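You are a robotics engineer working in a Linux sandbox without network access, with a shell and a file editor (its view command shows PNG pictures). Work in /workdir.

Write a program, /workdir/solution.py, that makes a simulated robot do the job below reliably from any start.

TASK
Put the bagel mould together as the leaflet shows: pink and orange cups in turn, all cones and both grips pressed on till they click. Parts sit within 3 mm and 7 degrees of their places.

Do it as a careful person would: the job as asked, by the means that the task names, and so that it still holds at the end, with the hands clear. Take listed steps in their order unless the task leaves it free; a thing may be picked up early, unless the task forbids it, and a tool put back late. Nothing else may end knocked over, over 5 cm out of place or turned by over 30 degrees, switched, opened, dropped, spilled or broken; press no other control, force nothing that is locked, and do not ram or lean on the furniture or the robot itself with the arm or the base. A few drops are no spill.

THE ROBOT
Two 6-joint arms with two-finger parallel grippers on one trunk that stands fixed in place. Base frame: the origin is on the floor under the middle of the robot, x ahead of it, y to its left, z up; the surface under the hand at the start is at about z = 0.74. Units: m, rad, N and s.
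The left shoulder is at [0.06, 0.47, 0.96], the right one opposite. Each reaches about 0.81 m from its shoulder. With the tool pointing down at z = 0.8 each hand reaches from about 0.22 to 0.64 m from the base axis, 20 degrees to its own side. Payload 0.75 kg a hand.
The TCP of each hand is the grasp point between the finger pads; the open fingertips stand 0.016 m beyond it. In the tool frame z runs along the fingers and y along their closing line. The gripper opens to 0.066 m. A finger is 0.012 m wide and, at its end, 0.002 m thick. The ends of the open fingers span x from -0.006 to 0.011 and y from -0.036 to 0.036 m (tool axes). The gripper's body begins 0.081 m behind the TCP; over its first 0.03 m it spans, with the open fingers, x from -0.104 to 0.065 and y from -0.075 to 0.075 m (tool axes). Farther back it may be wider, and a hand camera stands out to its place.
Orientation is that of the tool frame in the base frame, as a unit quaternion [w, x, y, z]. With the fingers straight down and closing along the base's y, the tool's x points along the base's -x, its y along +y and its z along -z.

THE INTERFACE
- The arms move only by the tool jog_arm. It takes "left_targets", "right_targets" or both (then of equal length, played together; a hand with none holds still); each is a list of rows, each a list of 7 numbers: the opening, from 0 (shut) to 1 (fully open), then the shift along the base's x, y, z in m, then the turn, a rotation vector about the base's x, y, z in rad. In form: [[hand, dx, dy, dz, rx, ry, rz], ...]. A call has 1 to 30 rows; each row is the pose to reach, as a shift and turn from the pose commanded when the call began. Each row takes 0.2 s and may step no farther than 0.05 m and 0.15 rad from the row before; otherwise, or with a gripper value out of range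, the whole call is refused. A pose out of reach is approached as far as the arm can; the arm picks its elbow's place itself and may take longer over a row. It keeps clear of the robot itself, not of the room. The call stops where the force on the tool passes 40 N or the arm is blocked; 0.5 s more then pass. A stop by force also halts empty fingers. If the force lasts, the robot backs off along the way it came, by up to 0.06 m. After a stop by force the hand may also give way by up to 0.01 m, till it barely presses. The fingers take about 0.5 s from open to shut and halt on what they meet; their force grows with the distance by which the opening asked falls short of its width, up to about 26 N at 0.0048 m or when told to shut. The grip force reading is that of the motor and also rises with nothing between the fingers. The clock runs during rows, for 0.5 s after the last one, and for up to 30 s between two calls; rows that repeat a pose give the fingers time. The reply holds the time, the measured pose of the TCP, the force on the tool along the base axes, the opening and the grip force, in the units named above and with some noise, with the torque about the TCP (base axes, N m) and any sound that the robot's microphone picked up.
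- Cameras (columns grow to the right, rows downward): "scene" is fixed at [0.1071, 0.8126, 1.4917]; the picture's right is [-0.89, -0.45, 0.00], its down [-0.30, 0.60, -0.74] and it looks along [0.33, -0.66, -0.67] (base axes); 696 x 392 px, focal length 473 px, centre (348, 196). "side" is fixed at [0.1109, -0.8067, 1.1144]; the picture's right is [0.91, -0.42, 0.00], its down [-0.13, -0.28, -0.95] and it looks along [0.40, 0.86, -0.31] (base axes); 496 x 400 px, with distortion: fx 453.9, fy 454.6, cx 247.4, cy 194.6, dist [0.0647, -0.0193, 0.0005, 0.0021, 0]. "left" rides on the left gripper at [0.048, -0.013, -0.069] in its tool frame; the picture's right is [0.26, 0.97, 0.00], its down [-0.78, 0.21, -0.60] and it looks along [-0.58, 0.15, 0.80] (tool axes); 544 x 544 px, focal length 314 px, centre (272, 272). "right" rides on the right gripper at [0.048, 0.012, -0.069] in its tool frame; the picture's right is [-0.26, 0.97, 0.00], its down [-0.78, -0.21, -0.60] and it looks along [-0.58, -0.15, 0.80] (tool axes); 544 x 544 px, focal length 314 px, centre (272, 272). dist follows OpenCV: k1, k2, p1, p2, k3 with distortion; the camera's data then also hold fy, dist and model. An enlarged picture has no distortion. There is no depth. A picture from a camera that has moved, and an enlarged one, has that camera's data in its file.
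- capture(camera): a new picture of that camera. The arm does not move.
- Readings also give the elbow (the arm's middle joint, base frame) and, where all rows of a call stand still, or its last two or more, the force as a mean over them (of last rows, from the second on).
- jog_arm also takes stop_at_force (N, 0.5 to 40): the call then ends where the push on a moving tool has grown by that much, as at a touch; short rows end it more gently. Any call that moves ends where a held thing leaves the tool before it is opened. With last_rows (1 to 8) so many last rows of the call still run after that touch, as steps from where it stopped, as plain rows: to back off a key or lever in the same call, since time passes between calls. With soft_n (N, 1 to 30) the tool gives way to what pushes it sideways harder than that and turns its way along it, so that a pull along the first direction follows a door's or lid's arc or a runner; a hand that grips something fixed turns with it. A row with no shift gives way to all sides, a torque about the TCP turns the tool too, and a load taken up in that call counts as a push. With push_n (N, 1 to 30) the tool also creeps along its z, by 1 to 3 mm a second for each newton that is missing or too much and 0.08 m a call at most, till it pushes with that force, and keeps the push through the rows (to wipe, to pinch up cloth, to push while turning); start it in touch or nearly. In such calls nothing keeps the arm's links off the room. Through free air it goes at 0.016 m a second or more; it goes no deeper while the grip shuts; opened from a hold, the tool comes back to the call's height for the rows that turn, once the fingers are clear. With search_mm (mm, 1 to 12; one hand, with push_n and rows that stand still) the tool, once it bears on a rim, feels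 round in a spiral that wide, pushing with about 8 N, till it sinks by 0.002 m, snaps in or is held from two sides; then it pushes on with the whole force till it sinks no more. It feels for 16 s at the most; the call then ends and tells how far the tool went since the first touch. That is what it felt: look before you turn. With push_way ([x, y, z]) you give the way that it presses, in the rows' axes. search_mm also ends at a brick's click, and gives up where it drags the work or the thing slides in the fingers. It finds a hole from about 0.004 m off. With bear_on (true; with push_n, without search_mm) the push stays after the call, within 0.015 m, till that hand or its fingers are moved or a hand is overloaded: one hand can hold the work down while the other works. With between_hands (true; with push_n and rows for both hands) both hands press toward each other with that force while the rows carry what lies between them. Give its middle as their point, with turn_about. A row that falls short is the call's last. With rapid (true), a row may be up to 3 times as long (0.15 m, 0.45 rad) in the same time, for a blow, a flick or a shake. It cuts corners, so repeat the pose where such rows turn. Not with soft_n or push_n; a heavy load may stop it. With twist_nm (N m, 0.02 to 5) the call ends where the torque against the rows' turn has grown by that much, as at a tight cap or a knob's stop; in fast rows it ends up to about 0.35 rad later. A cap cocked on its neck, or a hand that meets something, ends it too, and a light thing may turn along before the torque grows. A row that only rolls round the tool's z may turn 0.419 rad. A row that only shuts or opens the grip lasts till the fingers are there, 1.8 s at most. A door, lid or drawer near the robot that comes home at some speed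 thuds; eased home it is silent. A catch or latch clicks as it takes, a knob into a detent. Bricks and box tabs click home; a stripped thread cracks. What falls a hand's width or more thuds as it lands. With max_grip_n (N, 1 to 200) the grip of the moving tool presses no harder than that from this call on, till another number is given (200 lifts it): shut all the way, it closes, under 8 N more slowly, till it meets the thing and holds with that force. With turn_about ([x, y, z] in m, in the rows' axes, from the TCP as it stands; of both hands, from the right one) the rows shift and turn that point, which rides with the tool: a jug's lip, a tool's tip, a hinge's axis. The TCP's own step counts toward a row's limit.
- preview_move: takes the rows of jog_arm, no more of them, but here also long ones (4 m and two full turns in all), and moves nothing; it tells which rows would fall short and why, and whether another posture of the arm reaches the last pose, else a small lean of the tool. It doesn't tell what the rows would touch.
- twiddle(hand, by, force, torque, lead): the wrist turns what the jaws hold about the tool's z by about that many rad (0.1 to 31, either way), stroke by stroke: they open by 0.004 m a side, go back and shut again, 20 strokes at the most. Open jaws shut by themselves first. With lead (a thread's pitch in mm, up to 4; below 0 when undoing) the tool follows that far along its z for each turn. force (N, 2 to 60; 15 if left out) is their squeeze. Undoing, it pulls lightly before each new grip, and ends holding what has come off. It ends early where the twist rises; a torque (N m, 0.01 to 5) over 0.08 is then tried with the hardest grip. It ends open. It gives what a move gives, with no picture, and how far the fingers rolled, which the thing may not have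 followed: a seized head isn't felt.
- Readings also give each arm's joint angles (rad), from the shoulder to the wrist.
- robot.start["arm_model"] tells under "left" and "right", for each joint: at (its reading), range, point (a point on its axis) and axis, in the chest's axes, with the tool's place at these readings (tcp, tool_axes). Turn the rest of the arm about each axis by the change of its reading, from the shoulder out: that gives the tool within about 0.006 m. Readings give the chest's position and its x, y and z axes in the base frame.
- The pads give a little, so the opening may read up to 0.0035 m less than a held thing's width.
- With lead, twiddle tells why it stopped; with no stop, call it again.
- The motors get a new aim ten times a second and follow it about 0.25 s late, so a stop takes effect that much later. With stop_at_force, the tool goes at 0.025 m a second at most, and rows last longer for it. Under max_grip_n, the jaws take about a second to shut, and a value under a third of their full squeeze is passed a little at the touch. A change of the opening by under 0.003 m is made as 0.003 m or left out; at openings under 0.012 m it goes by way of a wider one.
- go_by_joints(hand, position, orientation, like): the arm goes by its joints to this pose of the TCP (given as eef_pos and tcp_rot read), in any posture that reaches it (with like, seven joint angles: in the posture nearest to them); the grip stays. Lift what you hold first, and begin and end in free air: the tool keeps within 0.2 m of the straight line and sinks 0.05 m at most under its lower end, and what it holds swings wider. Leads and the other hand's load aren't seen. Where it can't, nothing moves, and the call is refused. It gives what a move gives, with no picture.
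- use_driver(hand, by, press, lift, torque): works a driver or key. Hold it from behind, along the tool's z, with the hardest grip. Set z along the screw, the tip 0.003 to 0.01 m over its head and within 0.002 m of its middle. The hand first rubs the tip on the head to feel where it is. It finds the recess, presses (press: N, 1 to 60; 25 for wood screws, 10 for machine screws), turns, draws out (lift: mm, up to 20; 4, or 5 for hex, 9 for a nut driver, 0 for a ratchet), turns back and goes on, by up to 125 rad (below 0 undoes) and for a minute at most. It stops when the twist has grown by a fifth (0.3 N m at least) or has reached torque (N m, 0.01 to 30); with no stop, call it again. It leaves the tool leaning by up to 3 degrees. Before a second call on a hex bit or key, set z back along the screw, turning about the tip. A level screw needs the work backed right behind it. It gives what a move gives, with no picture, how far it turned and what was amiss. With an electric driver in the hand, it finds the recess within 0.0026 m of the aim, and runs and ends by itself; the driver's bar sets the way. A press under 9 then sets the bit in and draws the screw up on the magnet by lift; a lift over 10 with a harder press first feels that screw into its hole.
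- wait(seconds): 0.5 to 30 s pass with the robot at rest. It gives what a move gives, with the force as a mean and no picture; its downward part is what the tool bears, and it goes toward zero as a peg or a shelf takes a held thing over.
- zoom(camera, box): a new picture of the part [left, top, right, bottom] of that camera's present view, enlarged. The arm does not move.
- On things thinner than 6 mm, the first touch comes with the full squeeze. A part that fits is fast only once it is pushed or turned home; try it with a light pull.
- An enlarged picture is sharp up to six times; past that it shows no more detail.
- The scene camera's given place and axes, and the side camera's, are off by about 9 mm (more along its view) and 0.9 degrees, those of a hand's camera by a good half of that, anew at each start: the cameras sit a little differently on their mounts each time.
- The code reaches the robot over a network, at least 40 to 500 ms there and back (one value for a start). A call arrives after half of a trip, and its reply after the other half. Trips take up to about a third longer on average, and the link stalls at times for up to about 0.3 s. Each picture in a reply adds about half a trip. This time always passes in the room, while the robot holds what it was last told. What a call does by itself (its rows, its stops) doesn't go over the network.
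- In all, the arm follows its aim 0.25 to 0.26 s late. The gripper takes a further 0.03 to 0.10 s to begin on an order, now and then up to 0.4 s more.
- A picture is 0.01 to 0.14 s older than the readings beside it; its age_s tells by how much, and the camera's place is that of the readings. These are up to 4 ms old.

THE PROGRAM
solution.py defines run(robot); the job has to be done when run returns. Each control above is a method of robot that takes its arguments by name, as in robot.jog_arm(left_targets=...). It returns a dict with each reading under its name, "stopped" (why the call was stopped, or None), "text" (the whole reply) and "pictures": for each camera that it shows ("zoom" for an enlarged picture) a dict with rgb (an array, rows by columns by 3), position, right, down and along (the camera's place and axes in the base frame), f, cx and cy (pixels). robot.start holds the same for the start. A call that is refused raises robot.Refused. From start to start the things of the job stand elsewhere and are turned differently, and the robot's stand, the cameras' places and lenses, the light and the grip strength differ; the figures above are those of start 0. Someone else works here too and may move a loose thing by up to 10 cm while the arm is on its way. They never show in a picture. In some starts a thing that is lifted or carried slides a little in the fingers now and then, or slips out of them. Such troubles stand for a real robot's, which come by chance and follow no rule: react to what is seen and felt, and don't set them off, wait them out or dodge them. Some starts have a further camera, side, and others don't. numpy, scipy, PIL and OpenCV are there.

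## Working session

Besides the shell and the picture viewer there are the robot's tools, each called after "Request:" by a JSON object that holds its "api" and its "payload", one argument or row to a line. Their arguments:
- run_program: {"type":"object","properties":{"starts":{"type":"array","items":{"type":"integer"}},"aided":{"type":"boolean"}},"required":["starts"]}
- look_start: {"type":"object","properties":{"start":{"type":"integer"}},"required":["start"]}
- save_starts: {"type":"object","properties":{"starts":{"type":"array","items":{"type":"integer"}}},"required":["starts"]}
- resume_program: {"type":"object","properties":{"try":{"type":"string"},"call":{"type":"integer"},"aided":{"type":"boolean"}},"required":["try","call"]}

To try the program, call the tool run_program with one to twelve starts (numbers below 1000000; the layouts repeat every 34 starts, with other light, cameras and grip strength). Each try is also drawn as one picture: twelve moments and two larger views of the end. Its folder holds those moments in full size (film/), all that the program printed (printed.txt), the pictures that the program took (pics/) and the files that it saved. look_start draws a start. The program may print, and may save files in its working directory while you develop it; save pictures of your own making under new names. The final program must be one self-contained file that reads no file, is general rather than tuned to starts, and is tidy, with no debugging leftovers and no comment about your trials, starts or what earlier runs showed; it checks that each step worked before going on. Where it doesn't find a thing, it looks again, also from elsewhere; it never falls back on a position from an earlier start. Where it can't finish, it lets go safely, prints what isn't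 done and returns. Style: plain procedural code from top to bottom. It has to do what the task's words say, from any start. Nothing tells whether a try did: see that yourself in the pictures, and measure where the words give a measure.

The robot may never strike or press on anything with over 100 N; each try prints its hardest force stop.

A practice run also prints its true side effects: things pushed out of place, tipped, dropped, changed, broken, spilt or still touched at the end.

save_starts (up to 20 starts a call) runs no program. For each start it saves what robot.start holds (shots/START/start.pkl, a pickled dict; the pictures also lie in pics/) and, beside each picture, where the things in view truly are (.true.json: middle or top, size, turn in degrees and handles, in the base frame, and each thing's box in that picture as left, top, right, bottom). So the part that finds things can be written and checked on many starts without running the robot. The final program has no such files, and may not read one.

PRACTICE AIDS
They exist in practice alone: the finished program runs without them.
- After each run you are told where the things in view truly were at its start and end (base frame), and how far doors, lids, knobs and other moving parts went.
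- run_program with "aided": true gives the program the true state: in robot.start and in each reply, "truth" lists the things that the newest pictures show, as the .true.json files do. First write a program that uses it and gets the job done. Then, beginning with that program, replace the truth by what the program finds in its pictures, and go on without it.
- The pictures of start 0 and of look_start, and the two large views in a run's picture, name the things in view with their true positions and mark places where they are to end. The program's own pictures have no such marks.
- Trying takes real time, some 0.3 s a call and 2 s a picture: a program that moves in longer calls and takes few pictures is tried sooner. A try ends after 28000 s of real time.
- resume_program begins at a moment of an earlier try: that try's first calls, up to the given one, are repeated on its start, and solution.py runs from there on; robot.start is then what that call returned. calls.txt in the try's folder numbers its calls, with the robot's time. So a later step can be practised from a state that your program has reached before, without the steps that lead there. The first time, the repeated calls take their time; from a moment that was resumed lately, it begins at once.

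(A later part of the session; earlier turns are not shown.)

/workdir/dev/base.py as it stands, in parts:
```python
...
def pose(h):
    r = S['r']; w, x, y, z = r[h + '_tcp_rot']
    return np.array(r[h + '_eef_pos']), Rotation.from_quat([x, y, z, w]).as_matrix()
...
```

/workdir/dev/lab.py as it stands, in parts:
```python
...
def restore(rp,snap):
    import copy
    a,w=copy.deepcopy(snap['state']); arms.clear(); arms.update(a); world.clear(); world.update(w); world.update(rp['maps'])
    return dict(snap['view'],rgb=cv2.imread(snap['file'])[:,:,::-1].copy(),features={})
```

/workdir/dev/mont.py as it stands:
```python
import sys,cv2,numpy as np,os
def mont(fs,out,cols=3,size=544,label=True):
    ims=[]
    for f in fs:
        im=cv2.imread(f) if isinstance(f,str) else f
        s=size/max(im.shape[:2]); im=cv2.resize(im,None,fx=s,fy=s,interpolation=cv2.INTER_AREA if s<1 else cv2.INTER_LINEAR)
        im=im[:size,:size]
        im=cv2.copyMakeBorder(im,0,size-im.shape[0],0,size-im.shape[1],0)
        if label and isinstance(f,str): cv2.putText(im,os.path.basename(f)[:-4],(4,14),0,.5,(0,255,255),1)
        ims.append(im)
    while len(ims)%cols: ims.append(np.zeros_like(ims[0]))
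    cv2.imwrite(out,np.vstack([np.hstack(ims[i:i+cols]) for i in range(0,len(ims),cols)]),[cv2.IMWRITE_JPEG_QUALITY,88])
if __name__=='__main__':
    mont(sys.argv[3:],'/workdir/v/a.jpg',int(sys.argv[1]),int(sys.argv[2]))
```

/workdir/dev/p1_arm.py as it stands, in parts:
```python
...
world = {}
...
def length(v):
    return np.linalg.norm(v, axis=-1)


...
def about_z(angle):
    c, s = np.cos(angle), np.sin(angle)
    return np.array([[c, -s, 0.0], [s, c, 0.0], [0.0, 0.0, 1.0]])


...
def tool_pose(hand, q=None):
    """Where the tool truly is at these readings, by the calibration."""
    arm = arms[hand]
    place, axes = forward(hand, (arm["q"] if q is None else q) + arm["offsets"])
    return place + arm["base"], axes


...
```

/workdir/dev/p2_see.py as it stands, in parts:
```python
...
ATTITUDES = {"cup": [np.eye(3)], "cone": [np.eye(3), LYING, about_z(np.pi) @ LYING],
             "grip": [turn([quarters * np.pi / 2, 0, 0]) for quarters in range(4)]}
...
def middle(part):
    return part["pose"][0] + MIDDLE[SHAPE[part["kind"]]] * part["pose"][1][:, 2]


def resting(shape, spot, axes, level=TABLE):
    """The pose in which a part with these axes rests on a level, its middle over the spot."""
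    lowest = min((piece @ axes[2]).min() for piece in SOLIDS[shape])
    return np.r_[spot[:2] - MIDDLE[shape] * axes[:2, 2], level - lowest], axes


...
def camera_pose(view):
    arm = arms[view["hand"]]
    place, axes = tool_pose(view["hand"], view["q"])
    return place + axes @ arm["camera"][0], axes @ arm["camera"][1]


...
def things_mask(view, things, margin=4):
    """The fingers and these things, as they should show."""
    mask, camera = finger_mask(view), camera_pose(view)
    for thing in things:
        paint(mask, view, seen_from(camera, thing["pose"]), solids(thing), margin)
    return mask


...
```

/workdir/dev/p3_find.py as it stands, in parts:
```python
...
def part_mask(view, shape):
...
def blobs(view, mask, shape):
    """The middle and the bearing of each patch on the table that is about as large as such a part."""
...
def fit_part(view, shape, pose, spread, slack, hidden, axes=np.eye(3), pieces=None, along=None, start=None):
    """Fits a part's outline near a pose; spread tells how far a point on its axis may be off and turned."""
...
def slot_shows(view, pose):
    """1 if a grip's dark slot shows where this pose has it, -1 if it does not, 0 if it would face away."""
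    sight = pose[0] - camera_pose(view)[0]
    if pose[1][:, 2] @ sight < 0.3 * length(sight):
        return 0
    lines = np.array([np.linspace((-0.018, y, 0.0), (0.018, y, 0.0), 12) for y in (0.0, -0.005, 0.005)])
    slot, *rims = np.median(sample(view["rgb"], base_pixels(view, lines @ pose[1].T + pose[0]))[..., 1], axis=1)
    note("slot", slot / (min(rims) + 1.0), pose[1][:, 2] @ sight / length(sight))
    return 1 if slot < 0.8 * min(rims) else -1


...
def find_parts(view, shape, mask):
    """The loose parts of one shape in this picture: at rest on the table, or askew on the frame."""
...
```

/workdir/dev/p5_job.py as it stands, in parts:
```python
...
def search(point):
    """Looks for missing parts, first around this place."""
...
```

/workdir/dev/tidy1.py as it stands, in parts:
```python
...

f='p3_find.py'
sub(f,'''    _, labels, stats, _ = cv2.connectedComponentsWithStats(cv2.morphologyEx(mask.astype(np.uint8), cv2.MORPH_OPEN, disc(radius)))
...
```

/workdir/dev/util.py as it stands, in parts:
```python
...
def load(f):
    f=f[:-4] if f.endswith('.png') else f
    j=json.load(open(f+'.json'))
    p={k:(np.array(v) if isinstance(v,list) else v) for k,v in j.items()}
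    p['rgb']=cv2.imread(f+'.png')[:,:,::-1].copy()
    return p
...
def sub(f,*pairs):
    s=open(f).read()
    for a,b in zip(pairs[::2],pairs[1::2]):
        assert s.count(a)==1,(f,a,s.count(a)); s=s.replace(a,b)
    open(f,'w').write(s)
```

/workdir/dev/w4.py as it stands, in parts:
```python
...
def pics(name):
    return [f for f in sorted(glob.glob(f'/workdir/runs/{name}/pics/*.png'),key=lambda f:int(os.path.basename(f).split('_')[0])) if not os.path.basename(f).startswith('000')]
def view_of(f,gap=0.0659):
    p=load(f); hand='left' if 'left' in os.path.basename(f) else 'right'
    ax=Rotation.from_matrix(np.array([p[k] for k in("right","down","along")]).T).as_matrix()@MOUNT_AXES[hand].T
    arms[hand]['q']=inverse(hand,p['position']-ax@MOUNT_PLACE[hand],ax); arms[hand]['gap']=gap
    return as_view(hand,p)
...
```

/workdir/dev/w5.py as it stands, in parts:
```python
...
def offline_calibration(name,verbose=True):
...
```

```bash
cd /workdir/dev; for f in build.sh notes.py drop.py dropcfg.py short.py util.py lab.py replay.py w4.py w5.py v6.py v12.py v7.py mkfinal.py; do echo "#### $f"; cat $f; done; ls /tmp/rp_* 2>/dev/null | head -50
```

```text
#### build.sh
#!/bin/bash
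# build.sh LIMIT files...
cd /workdir/dev; L=$1; shift
cat "$@" > ../solution.py; { echo "LIMIT_S=$L"; cat guard.py devtools.py; } >> ../solution.py
#### notes.py
_NOTES = None
def _last():
    return next((e[2] for e in globals().get('LOG', [])[::-1] if 'left_force' in e[2]), {})
def force(hand): return _last().get(hand + '_force', [0, 0, 0])
def note(*a):
    global _NOTES
    if _NOTES is None: _NOTES = open('notes.txt', 'w')
    def f(x):
        if isinstance(x, (str, bool, np.bool_, int)) or x is None: return str(x)
        x = np.asarray(x, float)
        return ('%.2f' % x) if x.ndim == 0 else '[' + ' '.join('%.1f' % v for v in x.ravel()) + ']'
    _NOTES.write('%d/%.0fs ' % (len(globals().get('LOG', [])), _last().get('time_s', 0)) + ' '.join(f(x) for x in a) + '\n'); _NOTES.flush()
def chosen_seats(): return world['seats']
#### drop.py
import random as _rnd
_hover, _mount, _count, _state = hover, mount, {}, {}
def mount(hand, seat):
    shape = SHAPE[seat["kind"]]; _count[shape] = _count.get(shape, 0) + 1
    _state["drop"] = _count[shape] in DROPS.get(shape, ())
    _mount(hand, seat); _state["drop"] = False
def hover(hand, pose):
    if _state.get("drop"):
        _state["drop"] = False
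        r = _rnd.Random(int(pose[0][0] * 1e6)); d, a = r.choice(OFFS), r.uniform(0, 6.28)
        for dd in (d, 0):
            if _hover(hand, (pose[0] + dd * about_z(a)[:, 0], pose[1])) is not None: break
        note("FORCED DROP", arms[hand]["held"]["kind"], dd * 1000)
        set_gap(hand, min(arms[hand]["gap"] + 0.02, FULL_GAP)); set_gap(hand, 0.0)
    return _hover(hand, pose)
#### dropcfg.py
DROPS={"cup":(2,4,7)}; OFFS=(0.008,0.012,0.016,0.022)
#### short.py
PATIENCE=620.0
#### util.py
import sys,json,pickle,glob,os
sys.path.insert(0,'/workdir/dev')
from kin import *
def load(f):
    f=f[:-4] if f.endswith('.png') else f
    j=json.load(open(f+'.json'))
    p={k:(np.array(v) if isinstance(v,list) else v) for k,v in j.items()}
    p['rgb']=cv2.imread(f+'.png')[:,:,::-1].copy()
    return p
def project(pic, P):
    d = np.asarray(P) - pic['position']
    z = d @ pic['along']
    return np.stack([pic['cx'] + pic['f'] * (d @ pic['right']) / z, pic['cy'] + pic['f'] * (d @ pic['down']) / z], -1)
def things(i):
    T=[]
    for f in glob.glob(f'/workdir/shots/{i%34}/pics/*.true.json'):
        for t in json.load(open(f))['things']:
            if not any(u['name']==t['name'] and u['centre']==t['centre'] for u in T): T.append(t)
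    return T
def cam_R(pic):
    M=np.array([pic['right'],pic['down'],pic['along']]).T
    u,_,v=np.linalg.svd(M); return u@v

def sub(f,*pairs):
    s=open(f).read()
    for a,b in zip(pairs[::2],pairs[1::2]):
        assert s.count(a)==1,(f,a,s.count(a)); s=s.replace(a,b)
    open(f,'w').write(s)
#### lab.py
# loads the solution's parts and a run's log for offline work
import sys,os,glob,pickle,json,time
sys.path.insert(0,'/workdir/dev')
for _f in ('p1_arm','p2_see','p3_find','p4_plan','p5_job'):
    if os.path.exists(f'/workdir/dev/{_f}.py'): exec(compile(open(f'/workdir/dev/{_f}.py').read(),_f,'exec'))
from util import load,things
from mont import mont
np.set_printoptions(linewidth=200,suppress=True)
def fresh():
    world.clear()
    for h in SIDE: arms[h]=dict(offsets=np.zeros(6),base=np.zeros(3),camera=(MOUNT_PLACE[h],MOUNT_AXES[h]),mount=(MOUNT_PLACE[h],MOUNT_AXES[h]),opening=FULL_GAP,held=None,surveys=0)
def run_views(folder):
    L=pickle.load(open(f'/workdir/runs/{folder}/log.pkl','rb')); fs=[f for f in sorted(glob.glob(f'/workdir/runs/{folder}/pics/*.png'),key=lambda f:int(os.path.basename(f).split('_')[0])) if not os.path.basename(f).startswith('000')]
    out=[]
    for i,(name,kw,r) in enumerate(L):
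        if name in('zoom','capture'):
            f=fs[len(out)]; v=as_view(kw['camera'],load(f)); v.update(file=f,kind=name,call=i); out.append(v)
        else: take_readings(r)
    return out
def draw(view,pose,outline,im=None,col=(0,0,255),k=1):
    im=cv2.resize(view['rgb'][:,:,::-1],None,fx=k,fy=k,interpolation=cv2.INTER_CUBIC) if im is None else im
    L=silhouette(view,pose,outline) if isinstance(outline,list) else outline
    s,n=line_normals(view,pose,L)
    for u,m in zip((s+.5)*k-.5,n):
        if abs(u).max()<5000: cv2.line(im,tuple(np.round(u*16).astype(int)),tuple(np.round((u+2*m)*16).astype(int)),col,1,cv2.LINE_AA,4)
    return im
from replay import replay
NOTES=[]
def note(*a): NOTES.append(a)
def restore(rp,snap):
    import copy
    a,w=copy.deepcopy(snap['state']); arms.clear(); arms.update(a); world.clear(); world.update(w); world.update(rp['maps'])
    return dict(snap['view'],rgb=cv2.imread(snap['file'])[:,:,::-1].copy(),features={})
#### replay.py
# replays a run offline and keeps the program's state at every picture
import sys,os,glob,pickle,copy,numpy as np,cv2
sys.path.insert(0,'/workdir/dev')
from util import load
class Done(BaseException): pass
def replay(name):
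    d='/workdir/runs/'+name; cache='/tmp/rp_%s.pkl'%name
    if os.path.exists(cache): return pickle.load(open(cache,'rb'))
    src=open(d+'/solution.py').read().split('LIMIT_S=')[0]; G={}; exec(compile(src,'sol','exec'),G); G['note']=lambda *a:None
    L=pickle.load(open(d+'/log.pkl','rb')); fs=[f for f in sorted(glob.glob(d+'/pics/*.png'),key=lambda f:int(os.path.basename(f).split('_')[0])) if not os.path.basename(f).startswith('000')]
    snaps=[]; st=dict(i=0,p=0)
    class R:
        class Refused(Exception): pass
        start=pickle.load(open(d+'/start.pkl','rb'))
        def __getattr__(s,name):
            def g(**kw):
                if st['i']>=len(L) or L[st['i']][0]!=name: raise Done
                r=dict(L[st['i']][2]); st['i']+=1
                if name in('capture','zoom'):
                    c=list(r['pictures'])[0]; r['pictures']={c:dict(r['pictures'][c],rgb=cv2.imread(fs[st['p']])[:,:,::-1].copy())}; st['p']+=1
                return r
            return g
    tv=G['take_view']
    def take_view(*a,**k):
        v=tv(*a,**k); w={k:x for k,x in G['world'].items() if k not in('table','room','reserved')}
        snaps.append(dict(call=st['i'],file=fs[st['p']-1],view={k:x for k,x in v.items() if k not in('rgb','features')},state=copy.deepcopy((G['arms'],w)),by=[sys._getframe(i).f_code.co_name for i in (1,2)])); return v
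    G['take_view']=take_view
    try: G['run'](R())
    except Done: print('diverged at',st['i'],'of',len(L))
    out=dict(snaps=snaps,maps={k:G['world'].get(k) for k in('table','room','reserved')}); pickle.dump(out,open(cache,'wb')); return out
if __name__=='__main__':
    for n in sys.argv[1:]: replay(n)
#### w4.py
exec(open('/workdir/dev/lab.py').read())
def pics(name):
    return [f for f in sorted(glob.glob(f'/workdir/runs/{name}/pics/*.png'),key=lambda f:int(os.path.basename(f).split('_')[0])) if not os.path.basename(f).startswith('000')]
def view_of(f,gap=0.0659):
    p=load(f); hand='left' if 'left' in os.path.basename(f) else 'right'
    ax=Rotation.from_matrix(np.array([p[k] for k in("right","down","along")]).T).as_matrix()@MOUNT_AXES[hand].T
    arms[hand]['q']=inverse(hand,p['position']-ax@MOUNT_PLACE[hand],ax); arms[hand]['gap']=gap
    return as_view(hand,p)
if __name__=='__main__':
    name=sys.argv[1]; fresh(); fs=pics(name); V=[view_of(f) for f in fs[:16]]; ims=[]
    for h,vs in (('right',V[:4]),('left',V[4:8])):
        sh=calibrate_camera(vs); print(h,[v['hand'] for v in vs],sh,pose_miss((MOUNT_PLACE[h],MOUNT_AXES[h]),arms[h]['camera'])*1000)
        pose=seen_from(arms[h]['camera'],(np.zeros(3),np.eye(3)))
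        im=np.mean([feature(v,'fingers') for v in vs],0); im=cv2.cvtColor(((im+1.3)/1.3*255).astype(np.uint8),cv2.COLOR_GRAY2BGR)
        for base in (cv2.resize(im,None,fx=2,fy=2),cv2.resize(np.clip(vs[1]['rgb'][:,:,::-1]*2.0,0,255).astype(np.uint8),None,fx=2,fy=2)):
            ims.append(draw(vs[0],pose,finger_lines(0.0659),base,k=2)[200:800,100:1088])
    cv2.imwrite('/workdir/v/a.jpg',np.vstack([np.hstack(ims[:2]),np.hstack(ims[2:])]))
#### w5.py
exec(open('/workdir/dev/w4.py').read().split("if __name__")[0])
def offline_calibration(name,verbose=True):
    fresh(); world.update({"parts": [], "seats": [], "frame": {"kind": "frame", "pose": None}, "room": ROBOT_STAND,"reserved": np.zeros(GRID.shape[:2], np.uint8), "changed at": None})
    fs=pics(name); V=[view_of(f) for f in fs[:16]]; views,closer=V[:8],V[8:]
    calibrate_camera(V[:4]); calibrate_camera(V[4:8]); sightings=[]
    for view in views:
        sighted = spot_frame(view, 0.55)
        if sighted is not None:
            sightings.append((view, sighted)); world["frame"]["pose"] = level_pose(carried(camera_pose(view), sighted))
    calibrate_arms(sightings); map_room(views)
    for view in closer:
        sighted = sight_frame(view, world["frame"]["pose"], 0.38) or spot_frame(view, 0.55)
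        sightings += [] if sighted is None else [(view, sighted)]
    m=calibrate_arms(sightings)
    if verbose:
        print(name,(world['frame']['pose'][0]*1000).round(1),np.degrees(bearing(world['frame']['pose'][1][:,0])).round(1),' '.join('%s%d:%.1f'%(v['hand'][0],[i for i,w in enumerate(V) if w is v][0],x) for (v,_),x in zip(sightings,m)))
        for h in SIDE: print('  ',h,(arms[h]['offsets']*1000).round(),(arms[h]['base']*1000).round(1),(pose_miss((MOUNT_PLACE[h],MOUNT_AXES[h]),arms[h]['camera'])*1000).round(1))
    return V,sightings
if __name__=='__main__':
    for n in sys.argv[1:]: offline_calibration(n)
#### v6.py
exec(open('/workdir/dev/w5.py').read().split("if __name__=='__main__':\n    for n")[0])
name=sys.argv[1]; V,_=offline_calibration(name); fs=pics(name); SIDEWAYS=turn([np.pi/2,0,0]); ims=[]
for i in map(int,sys.argv[2:]):
    v=view_of(fs[i],0.042 if i>16 else .0659); hidden=things_mask(v,[])
    for spot,yaw in blobs(v,part_mask(v,'grip'),'grip'):
        yaw=(yaw+np.pi/2)%np.pi-np.pi/2
        A=[about_z(yaw),about_z(yaw)@SIDEWAYS,about_z(yaw+np.pi)@SIDEWAYS,about_z(yaw)@SIDEWAYS@SIDEWAYS]
        F=[fit_part(v,'grip',resting('grip',spot,a),[0.006,0.006,0.002,1e-4,1e-4,0.3],0.005,hidden) for a in A]
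        print(i,v['hand'][0],(spot[:2]*1000).round(),'%.2f'%yaw,'d %.2f'%length(spot+TABLE*UP-camera_pose(v)[0]),' | '.join('%.2f z%.1f'%(f['share'],f['x'][2]*1000) for f in F),'%.2f'%F[0]['sight'])
        if length(spot+TABLE*UP-camera_pose(v)[0])<.2:
            c=base_pixels(v,spot+.75*UP); ims.append(cv2.resize(np.clip(cv2.getRectSubPix(v['rgb'][:,:,::-1].copy(),(170,170),tuple(map(float,c)))*1.4,0,255).astype(np.uint8),(400,400),interpolation=cv2.INTER_CUBIC)); cv2.putText(ims[-1],str(i),(4,20),0,.7,(0,255,255),2)
while len(ims)%4: ims.append(ims[0]*0)
if ims: cv2.imwrite('/workdir/v/a.jpg',np.vstack([np.hstack(ims[i:i+4]) for i in range(0,len(ims),4)]))
#### v12.py
exec(open('/workdir/dev/v9.py').read().split("if __name__")[0])
new=model(.01,0,.016,.0027); R=[]
for f in sorted(glob.glob('/tmp/rp_02[012]*.pkl')):
    rp=pickle.load(open(f,'rb'))
    for s in rp['snaps']:
        if s['by'][0]!='leave_mounted': continue
        G=[x for x in s['state'][1]['seats'] if x['kind']=='grip' and x['part'] is not None]
        if not G: continue
        v=restore(rp,s); T=tool_pose(v['hand'],v['q']); seat=min([x for x in world['seats'] if x['part'] is not None],key=lambda x:length((seat_pose(x)[0]-T[0])[:2]))
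        if seat['kind']!='grip': continue
        SOLIDS['grip']=old; track_frame(v,seat_pose(seat)[0]); pose=seat_pose(seat); out=(pose[0]-world['frame']['pose'][0])/.1476; al=about_z(bearing(T[1][:,0]))[:,0]; row=[v['hand']=='right',np.arcsin(T[1][2,0])]
        for m in (old,new):
            SOLIDS['grip']=m; fit=fit_part(v,'grip',pose,[0.003,0.003,0.002,0.01,0.01,0.06],0.004,things_mask(v,[],3)); x=fit['x']; row+=[x[:3]@al*1000,x[:3]@out*1000,x[2]*1000,fit['share']]
        R.append(row)
R=np.array(R,float); np.set_printoptions(precision=2); print(R[np.argsort(R[:,1])]); print(R.mean(0)); print(R.std(0))
#### v7.py
# crops of teal blobs in pictures of a run
exec(open('/workdir/dev/w4.py').read().split("if __name__")[0])
ims=[]
for spec in sys.argv[1:]:
    name,a,b,st=spec.split(':'); fs=pics(name)
    for i in range(int(a),min(int(b),len(fs)),int(st)):
        rgb=load(fs[i])['rgb']; m=cv2.morphologyEx((highlight(rgb,'teal')>TEAL).astype(np.uint8),cv2.MORPH_CLOSE,np.ones((5,5)))
        n,l,s,c=cv2.connectedComponentsWithStats(m)
        for k in range(1,n):
            if 350<s[k,4]<20000:
                w=int(max(s[k,2:4])*1.25); im=cv2.resize(np.clip(cv2.getRectSubPix(rgb[:,:,::-1].copy(),(w,w),tuple(map(float,c[k])))*1.4,0,255).astype(np.uint8),(160,160),interpolation=cv2.INTER_CUBIC)
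                cv2.putText(im,'%s:%d'%(name.split('start')[1],i),(2,12),0,.4,(0,255,255),1); ims.append(im)
print(len(ims)); ims=ims[:100]
while len(ims)%10: ims.append(ims[0]*0)
cv2.imwrite('/workdir/v/a.jpg',np.vstack([np.hstack(ims[i:i+10]) for i in range(0,len(ims),10)]))
#### mkfinal.py
import ast,sys
src=''.join(open(f'/workdir/dev/{f}.py').read() for f in ('p1_arm','p2_see','p3_find','p4_plan','p5_job'))
lines=src.split('\n'); drop=set()
for n in ast.walk(ast.parse(src)):
    if isinstance(n,ast.Expr) and isinstance(n.value,ast.Call) and getattr(n.value.func,'id','')=='note': drop|=set(range(n.lineno-1,n.end_lineno))
out='\n'.join(l for i,l in enumerate(lines) if i not in drop)
ast.parse(out); open(sys.argv[1] if sys.argv[1:] else '/workdir/solution.py','w').write(out)
print(len(out.split('\n')),'lines')
/tmp/rp_009_start12.pkl
/tmp/rp_009_start18.pkl
/tmp/rp_009_start27.pkl
/tmp/rp_009_start3.pkl
/tmp/rp_009_start30.pkl
/tmp/rp_009_start6.pkl
/tmp/rp_010_start12.pkl
/tmp/rp_010_start18.pkl
/tmp/rp_010_start27.pkl
/tmp/rp_010_start30.pkl
/tmp/rp_010_start6.pkl
/tmp/rp_011_start0.pkl
/tmp/rp_011_start10.pkl
/tmp/rp_011_start13.pkl
/tmp/rp_011_start15.pkl
/tmp/rp_011_start2.pkl
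/tmp/rp_011_start20.pkl
/tmp/rp_011_start24.pkl
/tmp/rp_011_start28.pkl
/tmp/rp_011_start31.pkl
/tmp/rp_011_start32.pkl
/tmp/rp_011_start33.pkl
/tmp/rp_011_start7.pkl
/tmp/rp_012_start11.pkl
/tmp/rp_012_start19.pkl
/tmp/rp_012_start4.pkl
/tmp/rp_012_start5.pkl
/tmp/rp_012_start58.pkl
/tmp/rp_012_start8.pkl
/tmp/rp_016_start64.pkl
/tmp/rp_019_start112.pkl
/tmp/rp_019_start116.pkl
/tmp/rp_020_start112.pkl
/tmp/rp_020_start116.pkl
/tmp/rp_021_start124.pkl
/tmp/rp_021_start125.pkl
/tmp/rp_021_start126.pkl
/tmp/rp_021_start127.pkl
/tmp/rp_021_start128.pkl
/tmp/rp_021_start129.pkl
/tmp/rp_021_start130.pkl
/tmp/rp_021_start131.pkl
/tmp/rp_021_start132.pkl
/tmp/rp_021_start133.pkl
/tmp/rp_021_start134.pkl
/tmp/rp_021_start135.pkl
/tmp/rp_022_start129.pkl
/tmp/rp_022_start133.pkl
/tmp/rp_022_start136.pkl
/tmp/rp_022_start137.pkl
```

```bash
cd /workdir/dev; cat > u1.py <<'EOF'
exec(open('/workdir/dev/w5.py').read().split("if __name__=='__main__':\n    for n")[0])
def lab(p):
    z=p['pose'][1][2,2]; return 'U' if z>.9 else 'B' if z<-.7 else 'S' if abs(z)<.3 else '?'
for spec in sys.argv[1:]:
    name,*rng=spec.split(':'); V,_=offline_calibration(name,False); fs=pics(name); world['seats']=[]
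    idx=range(*map(int,rng)) if rng else range(16); out=[]
    for i in idx:
        if i>=len(fs): break
        v=V[i] if i<16 else view_of(fs[i],0.042); NOTES.clear()
        for p in find_parts(v,'grip',part_mask(v,'grip')):
            c=middle(p); out.append('%d:%s(%.0f,%.0f)m%.2f'%(i,lab(p),c[0]*1000,c[1]*1000,p['merit'])+(' z%.2f'%p['pose'][1][1,2] if lab(p)=='S' else ''))
        sl=[ '%.2f/%.2f'%(n[1],n[2]) for n in NOTES if n[0]=='slot']
        if sl and os.environ.get('SL'): out.append('['+' '.join(sl)+']')
    print(name,' '.join(out),flush=True)
EOF
(SL=1 python3 u1.py 024_start147:230:300:2 024_start147:365:374:1 > /tmp/u1a.txt 2>&1 &) ; SL=1 python3 u1.py 015_start12:150:326:5 015_start18:200:360:5; sleep 3; cat /tmp/u1a.txt
```

```text
015_start12 155:B(466,-106)m0.74 155:U(325,48)m0.49 [0.23/0.99 1.05/0.85] 160:U(325,48)m0.72 [1.03/0.96] 165:B(467,-108)m0.76 165:U(481,-78)m0.91 [0.30/0.94 1.05/0.99 1.05/0.99 1.05/0.99 1.06/0.99 1.12/0.40 1.12/0.39 1.11/0.37] 170:B(477,217)m0.42 [1.84/0.85 1.17/0.38 1.11/0.34 1.32/0.84 4.14/0.75 0.72/0.76 0.72/0.76] 175:B(471,217)m0.67 [0.36/0.83 1.23/0.40 0.40/0.79 0.22/0.87 0.23/0.85 0.23/0.85] 180:B(469,216)m0.66 [0.29/0.86 0.22/0.86 0.23/0.85 0.22/0.86 0.29/0.86 0.23/0.85] 185:U(468,215)m0.58 [3.62/0.98 1.13/0.36 1.38/0.48 0.26/0.97 4.69/0.83 1.81/0.86 1.01/0.85 1.01/0.83 1.37/0.86 1.02/0.85] 190:S(469,215)m0.66 z-0.96 [0.26/0.96 1.31/0.43 0.91/0.87 0.37/0.93 0.17/0.95 0.26/0.96] 195:B(466,218)m0.44 [0.19/0.97 1.27/0.36 0.46/0.92 0.16/0.96 0.16/0.94 0.46/0.92] [1.13/0.65 1.92/0.63 0.18/0.72 5.82/0.58] 205:B(471,218)m0.71 [0.42/0.70 0.57/0.48 0.30/0.64 0.30/0.66 0.42/0.70 0.30/0.64 0.37/0.57 0.37/0.36 0.96/0.49 0.30/0.55 0.37/0.57 0.30/0.55] 210:B(471,218)m0.66 [0.39/0.68 0.34/0.60 0.31/0.66 0.23/0.73 0.39/0.68 0.31/0.66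 0.37/0.54 0.90/0.48 0.97/0.49 0.28/0.56 0.37/0.54 0.28/0.56] [6.45/1.00 1.13/0.36 1.11/0.47 0.40/0.97 0.17/0.96 3.17/0.89 0.17/0.96] [3.10/0.99 1.19/0.50 1.27/0.40 4.98/0.89 0.29/0.96 0.17/1.00 0.29/0.96] 225:B(455,218)m0.42 [0.19/0.99 1.25/0.37 0.32/0.95 0.16/0.99 0.19/0.98 0.16/0.99] [0.38/0.97 0.31/0.89 0.40/0.93 4.03/0.90 1.02/0.34 1.03/0.38 1.03/0.31 0.38/0.97] 235:U(478,210)m0.50 [0.44/0.97 3.92/0.90 0.45/0.94 0.17/0.97 1.02/0.36 1.10/0.35 0.44/0.97] [0.47/0.97 0.49/0.95 0.16/0.96 0.16/0.94 1.04/0.33 0.47/0.97 0.49/0.95] 245:B(467,215)m0.55 [5.20/0.98 6.77/0.94 6.67/0.91 0.69/0.88 1.10/0.31 0.69/0.88] 250:B(470,216)m0.64 [5.73/0.97 0.64/0.89 0.17/0.96 0.15/0.97 1.07/0.31 0.95/0.34 0.17/0.96] 255:B(469,218)m0.62 [0.44/0.97 0.19/0.96 0.15/0.98 0.13/1.00 0.44/0.97 0.19/0.96] 260:B(468,217)m0.67 [1.58/0.85 3.84/0.87 4.59/0.87 0.20/0.88 0.20/0.88] 265:B(469,218)m0.74 [1.52/0.89 0.43/0.84 0.20/0.85 0.19/0.86 1.06/0.32 0.19/0.86] 270:B(466,219)m0.75 [0.49/0.89 0.18/0.87 0.20/0.89 0.21/0.86 1.08/0.30 0.21/0.86] [1.08/0.54 1.19/0.63 0.38/0.76 2.29/0.68 3.07/0.72 0.43/0.51 0.38/0.76 0.43/0.51] 280:B(469,215)m0.45 [0.49/0.78 0.54/0.46 0.54/0.47 0.30/0.70 0.49/0.78 0.54/0.47] 285:B(467,218)m0.72 [0.31/0.73 0.45/0.47 0.27/0.69 0.41/0.69 0.27/0.69] [5.27/1.00 1.26/0.51 0.16/0.93 0.17/0.95 0.34/0.95] [0.18/0.99 1.22/0.51 1.19/0.36 4.78/0.89 0.33/0.95 0.17/0.99 0.18/0.99 0.17/0.99] 300:B(459,217)m0.45 [0.17/0.99 1.20/0.38 0.31/0.95 0.17/0.99 0.17/0.98 0.17/0.99 0.31/0.95] [0.65/0.97 0.30/0.89 0.46/0.92 5.78/0.90 1.06/0.38 1.04/0.43 0.65/0.97] [0.46/0.96 0.98/0.92 0.48/0.94 0.16/0.96 1.06/0.36 0.46/0.96 0.48/0.94] 315:B(472,216)m0.59 [0.47/0.98 0.34/0.97 0.16/0.98 0.16/0.94 1.11/0.34 0.47/0.98 0.34/0.97] 320:U(482,213)m0.56 [0.46/0.94 6.39/0.94 5.93/0.91 5.47/0.95 1.18/0.42 1.06/0.41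] 325:B(474,214)m0.62 [0.18/0.95 5.24/0.91 0.28/0.97 0.17/0.96 1.12/0.42 0.18/0.95 0.28/0.97]
015_start18 200:S(380,-38)m0.72 z0.86 [1.01/0.93 0.97/0.34] 210:S(379,-39)m0.72 z0.86 [1.02/0.88 0.91/0.44] 215:U(538,-170)m0.63 215:S(390,-51)m-0.00 z-0.85 [1.09/0.49 1.05/0.85 1.15/0.49 1.08/0.74 1.15/0.45 1.13/0.41 1.12/0.38 1.09/0.73 1.11/0.73 1.14/0.73] 225:U(553,-200)m0.42 225:S(379,-41)m0.80 z-0.87 [1.00/0.47 1.25/0.59 1.05/0.81] 235:S(379,-39)m0.81 z-0.87 [1.06/0.30 1.14/0.93] 245:S(379,-40)m0.88 z0.86 [1.07/0.97] 255:S(380,-38)m0.62 z0.86 [1.02/0.92 0.86/0.35] 265:S(379,-39)m0.72 z0.87 [1.05/0.88 0.82/0.44] 270:U(538,-170)m0.61 270:S(390,-51)m0.05 z-0.85 [1.09/0.49 1.03/0.84 1.10/0.49 1.07/0.73 1.12/0.44 1.16/0.41 1.17/0.37 1.09/0.73 1.11/0.72 1.15/0.72] 280:U(547,-190)m0.71 280:S(380,-41)m0.80 z-0.87 [1.01/0.60 1.24/0.50 1.01/0.62 1.01/0.57 1.01/0.53 1.28/0.52 1.25/0.47 1.18/0.42 1.03/0.93] 290:S(380,-39)m0.81 z-0.87 [1.13/0.94] 300:S(378,-40)m0.88 z0.86 [1.08/0.97] 310:S(379,-38)m0.66 z0.86 [1.03/0.92 0.86/0.34] 320:S(379,-38)m0.62 z0.86 [1.01/0.92 0.89/0.35] 330:S(380,-39)m0.71 z-0.86 [1.04/0.89 0.79/0.44] 340:S(379,-39)m0.70 z-0.86 [1.02/0.88 0.75/0.45] 350:S(379,-39)m0.71 z-0.86 [1.01/0.88 0.76/0.44]
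024_start147 230:U(561,-322)m0.43 230:U(556,-270)m0.70 [1.23/0.67 1.09/0.42 1.10/0.61 1.02/0.61 1.02/0.60 1.02/0.60] 232:S(566,-318)m0.66 z0.98 232:U(555,-270)m0.68 [1.19/0.58 1.02/0.42 0.99/0.52 1.03/0.60 1.29/0.42 1.03/0.50] 234:S(565,-318)m0.85 z0.98 234:U(553,-271)m0.88 [1.13/0.70 1.16/0.34 1.04/0.73 1.05/0.72 1.05/0.71 1.02/0.70 1.06/0.34] 236:S(561,-316)m0.80 z-0.98 236:U(552,-264)m0.57 [0.96/0.99 1.02/0.96] 238:S(561,-316)m0.80 z-0.98 238:U(549,-269)m0.66 [0.97/0.99 1.02/0.97 1.22/0.46 1.24/0.39 1.21/0.31 1.02/0.95 1.03/0.97 1.05/0.99] 240:S(561,-316)m0.81 z-0.98 240:U(549,-269)m0.63 [1.04/0.99 1.01/0.97 1.30/0.45 1.26/0.38 1.01/0.95 1.05/0.97 1.04/0.99] 242:S(561,-316)m0.80 z-0.98 242:U(549,-269)m0.68 [1.00/0.99 1.02/0.97 1.20/0.43 1.24/0.36 1.01/0.96 1.00/0.98 1.03/0.99] 244:S(561,-316)m0.80 z-0.98 244:U(549,-269)m0.65 [1.04/0.99 1.03/0.97 1.22/0.45 1.25/0.39 1.15/0.31 1.01/0.95 1.02/0.98 1.05/0.99] 246:S(561,-316)m0.81 z-0.98 246:U(549,-269)m0.66 [1.02/0.99 1.01/0.96 1.26/0.45 1.27/0.37 1.03/0.95 1.03/0.97 1.01/0.99] 248:S(561,-316)m0.79 z-0.98 248:U(549,-269)m0.66 [0.98/0.99 1.03/0.97 1.27/0.44 1.29/0.36 1.03/0.96 1.02/0.98 1.05/0.99] 250:S(561,-316)m0.79 z0.98 250:U(549,-269)m0.63 [1.01/0.99 1.04/0.97 1.21/0.45 1.22/0.38 1.17/0.30 1.05/0.95 1.03/0.97 1.04/0.99] 252:?(551,-270)m0.47 [1.11/0.86 1.07/0.93 1.25/0.47 1.17/0.33 1.08/0.85 1.09/0.90 1.10/0.81] 254:S(563,-316)m0.85 z-0.98 254:?(551,-270)m0.45 [1.06/0.93 1.05/0.93 1.33/0.48 1.26/0.33 1.06/0.86 1.07/0.91 1.06/0.93] 256:S(560,-315)m0.61 z0.98 256:U(549,-270)m0.65 [1.05/0.94 1.23/0.33 1.05/0.91 1.35/0.48 1.26/0.45 1.15/0.40 1.06/0.90 1.04/0.91 1.05/0.91] 258:S(559,-315)m0.62 z0.98 258:U(547,-270)m0.81 [1.03/0.99 1.24/0.38 1.06/0.89 1.39/0.60 1.40/0.58 1.38/0.50 1.07/0.90 1.07/0.90 1.08/0.90] 260:U(484,25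)m0.51 [1.20/0.94 1.24/0.45 1.20/0.92 1.15/0.97 1.20/0.95] 262:U(484,20)m0.46 [1.17/0.93 1.28/0.45 1.19/0.91 1.16/0.97 1.20/0.94] 264:U(485,27)m0.45 [1.08/0.94 1.18/0.56 1.19/0.46 1.11/0.31 1.11/0.82 1.11/0.91 1.07/0.97] 266:U(487,20)m0.47 [1.09/0.94 1.16/0.54 1.14/0.43 1.55/0.85 1.42/0.91 1.21/0.97] 268:U(548,-268)m0.76 [1.07/0.97 1.09/0.60 1.07/0.76 1.19/0.68 1.18/0.64 1.16/0.57 1.07/0.68 1.06/0.66 1.04/0.64] 270:S(561,-353)m0.78 z-1.00 [1.00/0.99] 272:S(559,-355)m0.88 z-1.00 [1.01/0.99] 274:S(489,22)m0.57 z0.98 [1.19/0.98 1.17/0.99 1.16/0.96 1.99/0.97] 276:S(492,22)m0.56 z0.98 [1.21/0.98 1.15/0.97 1.14/0.96 1.92/0.97] 278:S(557,-293)m0.55 z0.97 [1.01/0.66 1.30/0.71] 280:S(480,5)m0.59 z0.97 [1.21/0.98 1.12/0.98 1.14/0.96 2.09/0.96] 282:S(479,10)m0.60 z0.97 [1.17/0.98 1.17/0.97 1.21/0.97 1.98/0.97] 284:U(545,-389)m0.45 [1.05/0.99] 286:S(541,-379)m0.85 z0.71 [1.09/0.99] 288:S(572,-330)m0.53 z0.98 [1.01/0.62 1.37/0.73] 290:S(503,-22)m0.66 z0.98 [1.17/0.98 1.17/0.97 1.20/0.96 1.31/0.98] 292:S(504,-23)m0.65 z0.98 [1.19/0.98 1.14/0.97 1.18/0.96 1.76/0.97] 294:U(574,-341)m0.37 [1.01/0.60 1.32/0.76] 296:U(540,-470)m0.44 [1.02/0.98 1.23/0.56 1.30/0.66] 298:S(545,-459)m0.76 z-0.01 [1.04/0.99]
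024_start147 365:S(378,3)m0.83 z0.97 [1.08/0.94] 366:U(586,-364)m0.37 366:S(381,6)m0.79 z-0.96 [1.01/0.44 1.25/0.86 1.08/0.94] 367:S(380,3)m0.88 z0.96 [1.09/0.98] 368:U(586,-364)m0.42 368:S(381,6)m0.79 z-0.96 [1.02/0.44 1.27/0.87 1.08/0.94] 369:U(582,-349)m0.42 [1.01/0.78 1.34/0.53] 370:U(579,-359)m0.27 [1.03/0.60 1.37/0.77] 371:S(380,3)m0.85 z0.96 [1.11/0.98] 372:U(586,-364)m0.37 372:S(381,6)m0.79 z-0.96 [0.99/0.43 1.32/0.87 1.09/0.94] 373:S(380,3)m0.87 z0.96 [1.10/0.98]
```

```bash
cd /workdir/dev; python3 - <<'EOF'
from util import sub
sub('p3_find.py','''    """1 if a grip's dark slot shows where this pose has it, -1 if it does not, 0 if it would face away."""
    sight = pose[0] - camera_pose(view)[0]
    if pose[1][:, 2] @ sight < 0.3 * length(sight):
        return 0
''','''    """1 if a grip's dark slot shows where this pose has it, -1 if it does not, 0 if it would face away."""
    sight = pose[0] - camera_pose(view)[0]
    if pose[1][:, 2] @ sight < 0.35 * length(sight):
        return 0
''','''    return 1 if slot < 0.8 * min(rims) else -1''','''    return np.clip((0.92 - slot / (min(rims) + 1.0)) / 0.1, -1, 1)''')
EOF
cat > u2.py <<'EOF'
exec(open('/workdir/dev/lab.py').read())
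def lab(p):
    z=p['pose'][1][2,2]; return 'U' if z>.9 else 'B' if z<-.7 else 'S' if abs(z)<.3 else '?'
from collections import Counter
C=Counter()
for f in sorted(sum([glob.glob(g) for g in sys.argv[1:]],[])):
    rp=pickle.load(open(f,'rb')); out=[]
    for s in rp['snaps']:
        if s['by'][1]!='take' or not s['state'][1]['seats']: continue
        v=restore(rp,s); T=tool_pose(v['hand'],v['q'])
        G=[p for p in world['parts'] if p['kind']=='grip']
        if not G: continue
        for p in find_parts(v,'grip',part_mask(v,'grip')):
            near=length((middle(p)-T[0])[:2])<.04
            C[lab(p),near]+=1
            if lab(p)!='U' or near: out.append('%s%s m%.2f z%.1f'%(lab(p),'*' if near else '',p['merit'],p['pose'][0][2]*1000))
    print(os.path.basename(f),out,flush=True)
print(C)
EOF
(python3 u1.py $(ls /workdir/runs | grep -E '^02[14]_') > /tmp/u1a.txt 2>&1 &) ; timeout 250 python3 u2.py '/tmp/rp_02[012]*.pkl'; while pgrep -f u1.py >/dev/null; do sleep 2; done; python3 - <<'EOF'
import re
for l in open('/tmp/u1a.txt'):
    w=l.split(); print(w[0],len([x for x in w if ':U' in x]),[x for x in w if re.search(':[SB?]',x)])
EOF
```

```text
rp_020_start112.pkl ['U* m0.89 z737.2', 'U* m0.84 z737.8', 'U* m0.84 z736.8', 'U* m0.90 z738.5']
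rp_020_start116.pkl ['U* m0.88 z738.2', 'U* m0.89 z738.1', 'U* m0.91 z738.3']
rp_021_start124.pkl ['S m0.24 z749.9', 'U* m0.88 z737.9', 'U* m0.90 z737.4', 'U* m0.90 z738.7']
rp_021_start125.pkl ['U* m0.89 z738.6', 'U* m0.88 z738.2']
rp_021_start126.pkl ['U* m0.90 z736.5', 'U* m0.89 z737.2', 'U* m0.89 z738.4']
rp_021_start127.pkl ['U* m0.86 z738.1', 'U* m0.89 z737.3']
rp_021_start128.pkl ['S m0.38 z749.4', 'U* m0.88 z736.9', 'U* m0.85 z736.5']
rp_021_start129.pkl ['U* m0.90 z737.1', 'U* m0.90 z737.8', 'U* m0.90 z738.5']
rp_021_start130.pkl ['S m0.29 z748.8', 'U* m0.87 z738.9', 'U* m0.86 z738.6', 'U* m0.75 z739.2']
rp_021_start131.pkl ['U* m0.87 z738.7', 'U* m0.90 z738.9', 'U* m0.91 z737.6']
rp_021_start132.pkl ['U* m0.89 z737.6', 'S m0.38 z748.8', 'U* m0.88 z737.8', 'U* m0.86 z738.7']
rp_021_start133.pkl ['U* m0.89 z738.3', 'U* m0.90 z738.7', 'U* m0.79 z738.1']
rp_021_start134.pkl ['U* m0.80 z738.4', 'U* m0.81 z738.3', 'U* m0.91 z739.3']
rp_021_start135.pkl ['U* m0.81 z738.8', 'U* m0.75 z738.7', 'U* m0.90 z738.2']
rp_022_start129.pkl []
rp_022_start133.pkl []
rp_022_start136.pkl []
rp_022_start137.pkl []
rp_022_start138.pkl []
rp_022_start139.pkl []
Counter({('U', np.False_): 70, ('U', np.True_): 40, ('S', np.False_): 4})
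021_start124 11 []
021_start125 13 []
021_start126 9 []
021_start127 9 []
021_start128 7 []
021_start129 5 []
021_start130 14 []
021_start131 9 []
021_start132 7 []
021_start133 5 []
021_start134 11 []
021_start135 6 []
024_start140 9 []
024_start141 11 ['2:S(346,-90)m0.67']
024_start142 14 []
024_start143 7 []
024_start144 13 []
024_start145 8 []
024_start146 4 ['2:S(634,-506)m0.20']
024_start147 5 []
024_start148 12 []
024_start149 5 ['2:S(286,-344)m0.55', '14:S(291,-334)m0.31']
024_start150 14 []
024_start151 9 []
```

```bash
cd /workdir/dev; cat > u3.py <<'EOF'
exec(open('/workdir/dev/lab.py').read())
for f in sorted(sum([glob.glob(g) for g in sys.argv[1:]],[])):
    rp=pickle.load(open(f,'rb')); out=[]
    for s in rp['snaps']:
        if s['by'][1]!='take' or not s['state'][1]['seats']: continue
        v=restore(rp,s); T=tool_pose(v['hand'],v['q'])
        if not [p for p in world['parts'] if p['kind']=='grip' and length((middle(p)-T[0])[:2])<.04]: continue
        hidden=things_mask(v,[])
        for spot,yaw in blobs(v,part_mask(v,'grip'),'grip'):
            if length((spot-T[0])[:2])>.04: continue
            F=[fit_part(v,'grip',resting('grip',spot,about_z(yaw)@a),[0.006,0.006,0.002,1e-4,1e-4,0.3],0.005,hidden) for a in ATTITUDES['grip']]
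            out.append(' '.join('%.2f%+.1f'%(x['share'],slot_shows(v,x['pose'])) for x in F))
    print(os.path.basename(f),out,flush=True)
EOF
python3 u3.py '/tmp/rp_021*.pkl'
```

```text
rp_021_start124.pkl ['0.96+0.0 0.24+0.0 0.96-1.0 0.24+0.0', '0.98+0.0 0.46+0.0 0.98-1.0 0.46+0.0', '0.99+0.0 0.48+0.0 0.99-1.0 0.48+0.0']
rp_021_start125.pkl ['0.97+0.0 0.48+0.0 0.98-0.8 0.48+0.0', '0.97+0.0 0.66+0.0 0.97-0.8 0.66+0.0']
rp_021_start126.pkl ['0.97+0.0 0.30+0.0 0.97-0.9 0.30+0.0', '0.96+0.0 0.27+0.0 0.96-0.9 0.28+0.0', '0.97+0.0 0.49+0.0 0.97-1.0 0.49+0.0']
rp_021_start127.pkl ['0.95+0.0 0.48+0.0 0.95-1.0 0.48+0.0', '0.98+0.0 0.48+0.0 0.98-1.0 0.48+0.0']
rp_021_start128.pkl ['0.97+0.0 0.47+0.0 0.97-1.0 0.47+0.0', '0.94+0.0 0.45+0.0 0.94-0.8 0.45+0.0']
rp_021_start129.pkl ['0.98+0.0 0.43+0.0 0.98-0.9 0.43+0.0', '0.98+0.0 0.38+0.0 0.98-0.9 0.38+0.0', '0.98+0.0 0.50+0.0 0.98-1.0 0.50+0.0']
rp_021_start130.pkl ['0.95+0.0 0.51+0.0 0.95-1.0 0.51+0.0', '0.95+0.0 0.47+0.0 0.95-1.0 0.47+0.0', '0.98+0.0 0.75+0.0 0.98-1.0 0.75+0.0']
rp_021_start131.pkl ['0.95+0.0 0.47+0.0 0.96-0.9 0.47+0.0', '0.99+0.0 0.48+0.0 0.99-1.0 0.48+0.0', '0.98+0.0 0.27+0.0 0.98-1.0 0.27+0.0']
rp_021_start132.pkl ['0.97+0.0 0.45+0.0 0.97-0.7 0.45+0.0', '0.97+0.0 0.45+0.0 0.97-1.0 0.45+0.0', '0.94+0.0 0.23+0.0 0.94-0.8 0.23+0.0']
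rp_021_start133.pkl ['0.98+0.0 0.27+0.0 0.98-1.0 0.27+0.0', '0.99+0.0 0.50+0.0 0.99-0.8 0.50+0.0', '0.88+0.0 0.49+0.0 0.88-1.0 0.48+0.0']
rp_021_start134.pkl ['0.89+0.0 0.25+0.0 0.89-0.7 0.25+0.0', '0.89+0.0 0.43+0.0 0.89-1.0 0.43+0.0', '0.99+0.0 0.50+0.0 0.99-1.0 0.50+0.0']
rp_021_start135.pkl ['0.89+0.0 0.47+0.0 0.89-0.7 0.47+0.0', '0.84+0.0 0.47+0.0 0.84-1.0 0.47+0.0', '0.98+0.0 0.64+0.0 0.98-0.9 0.64+0.0']
```

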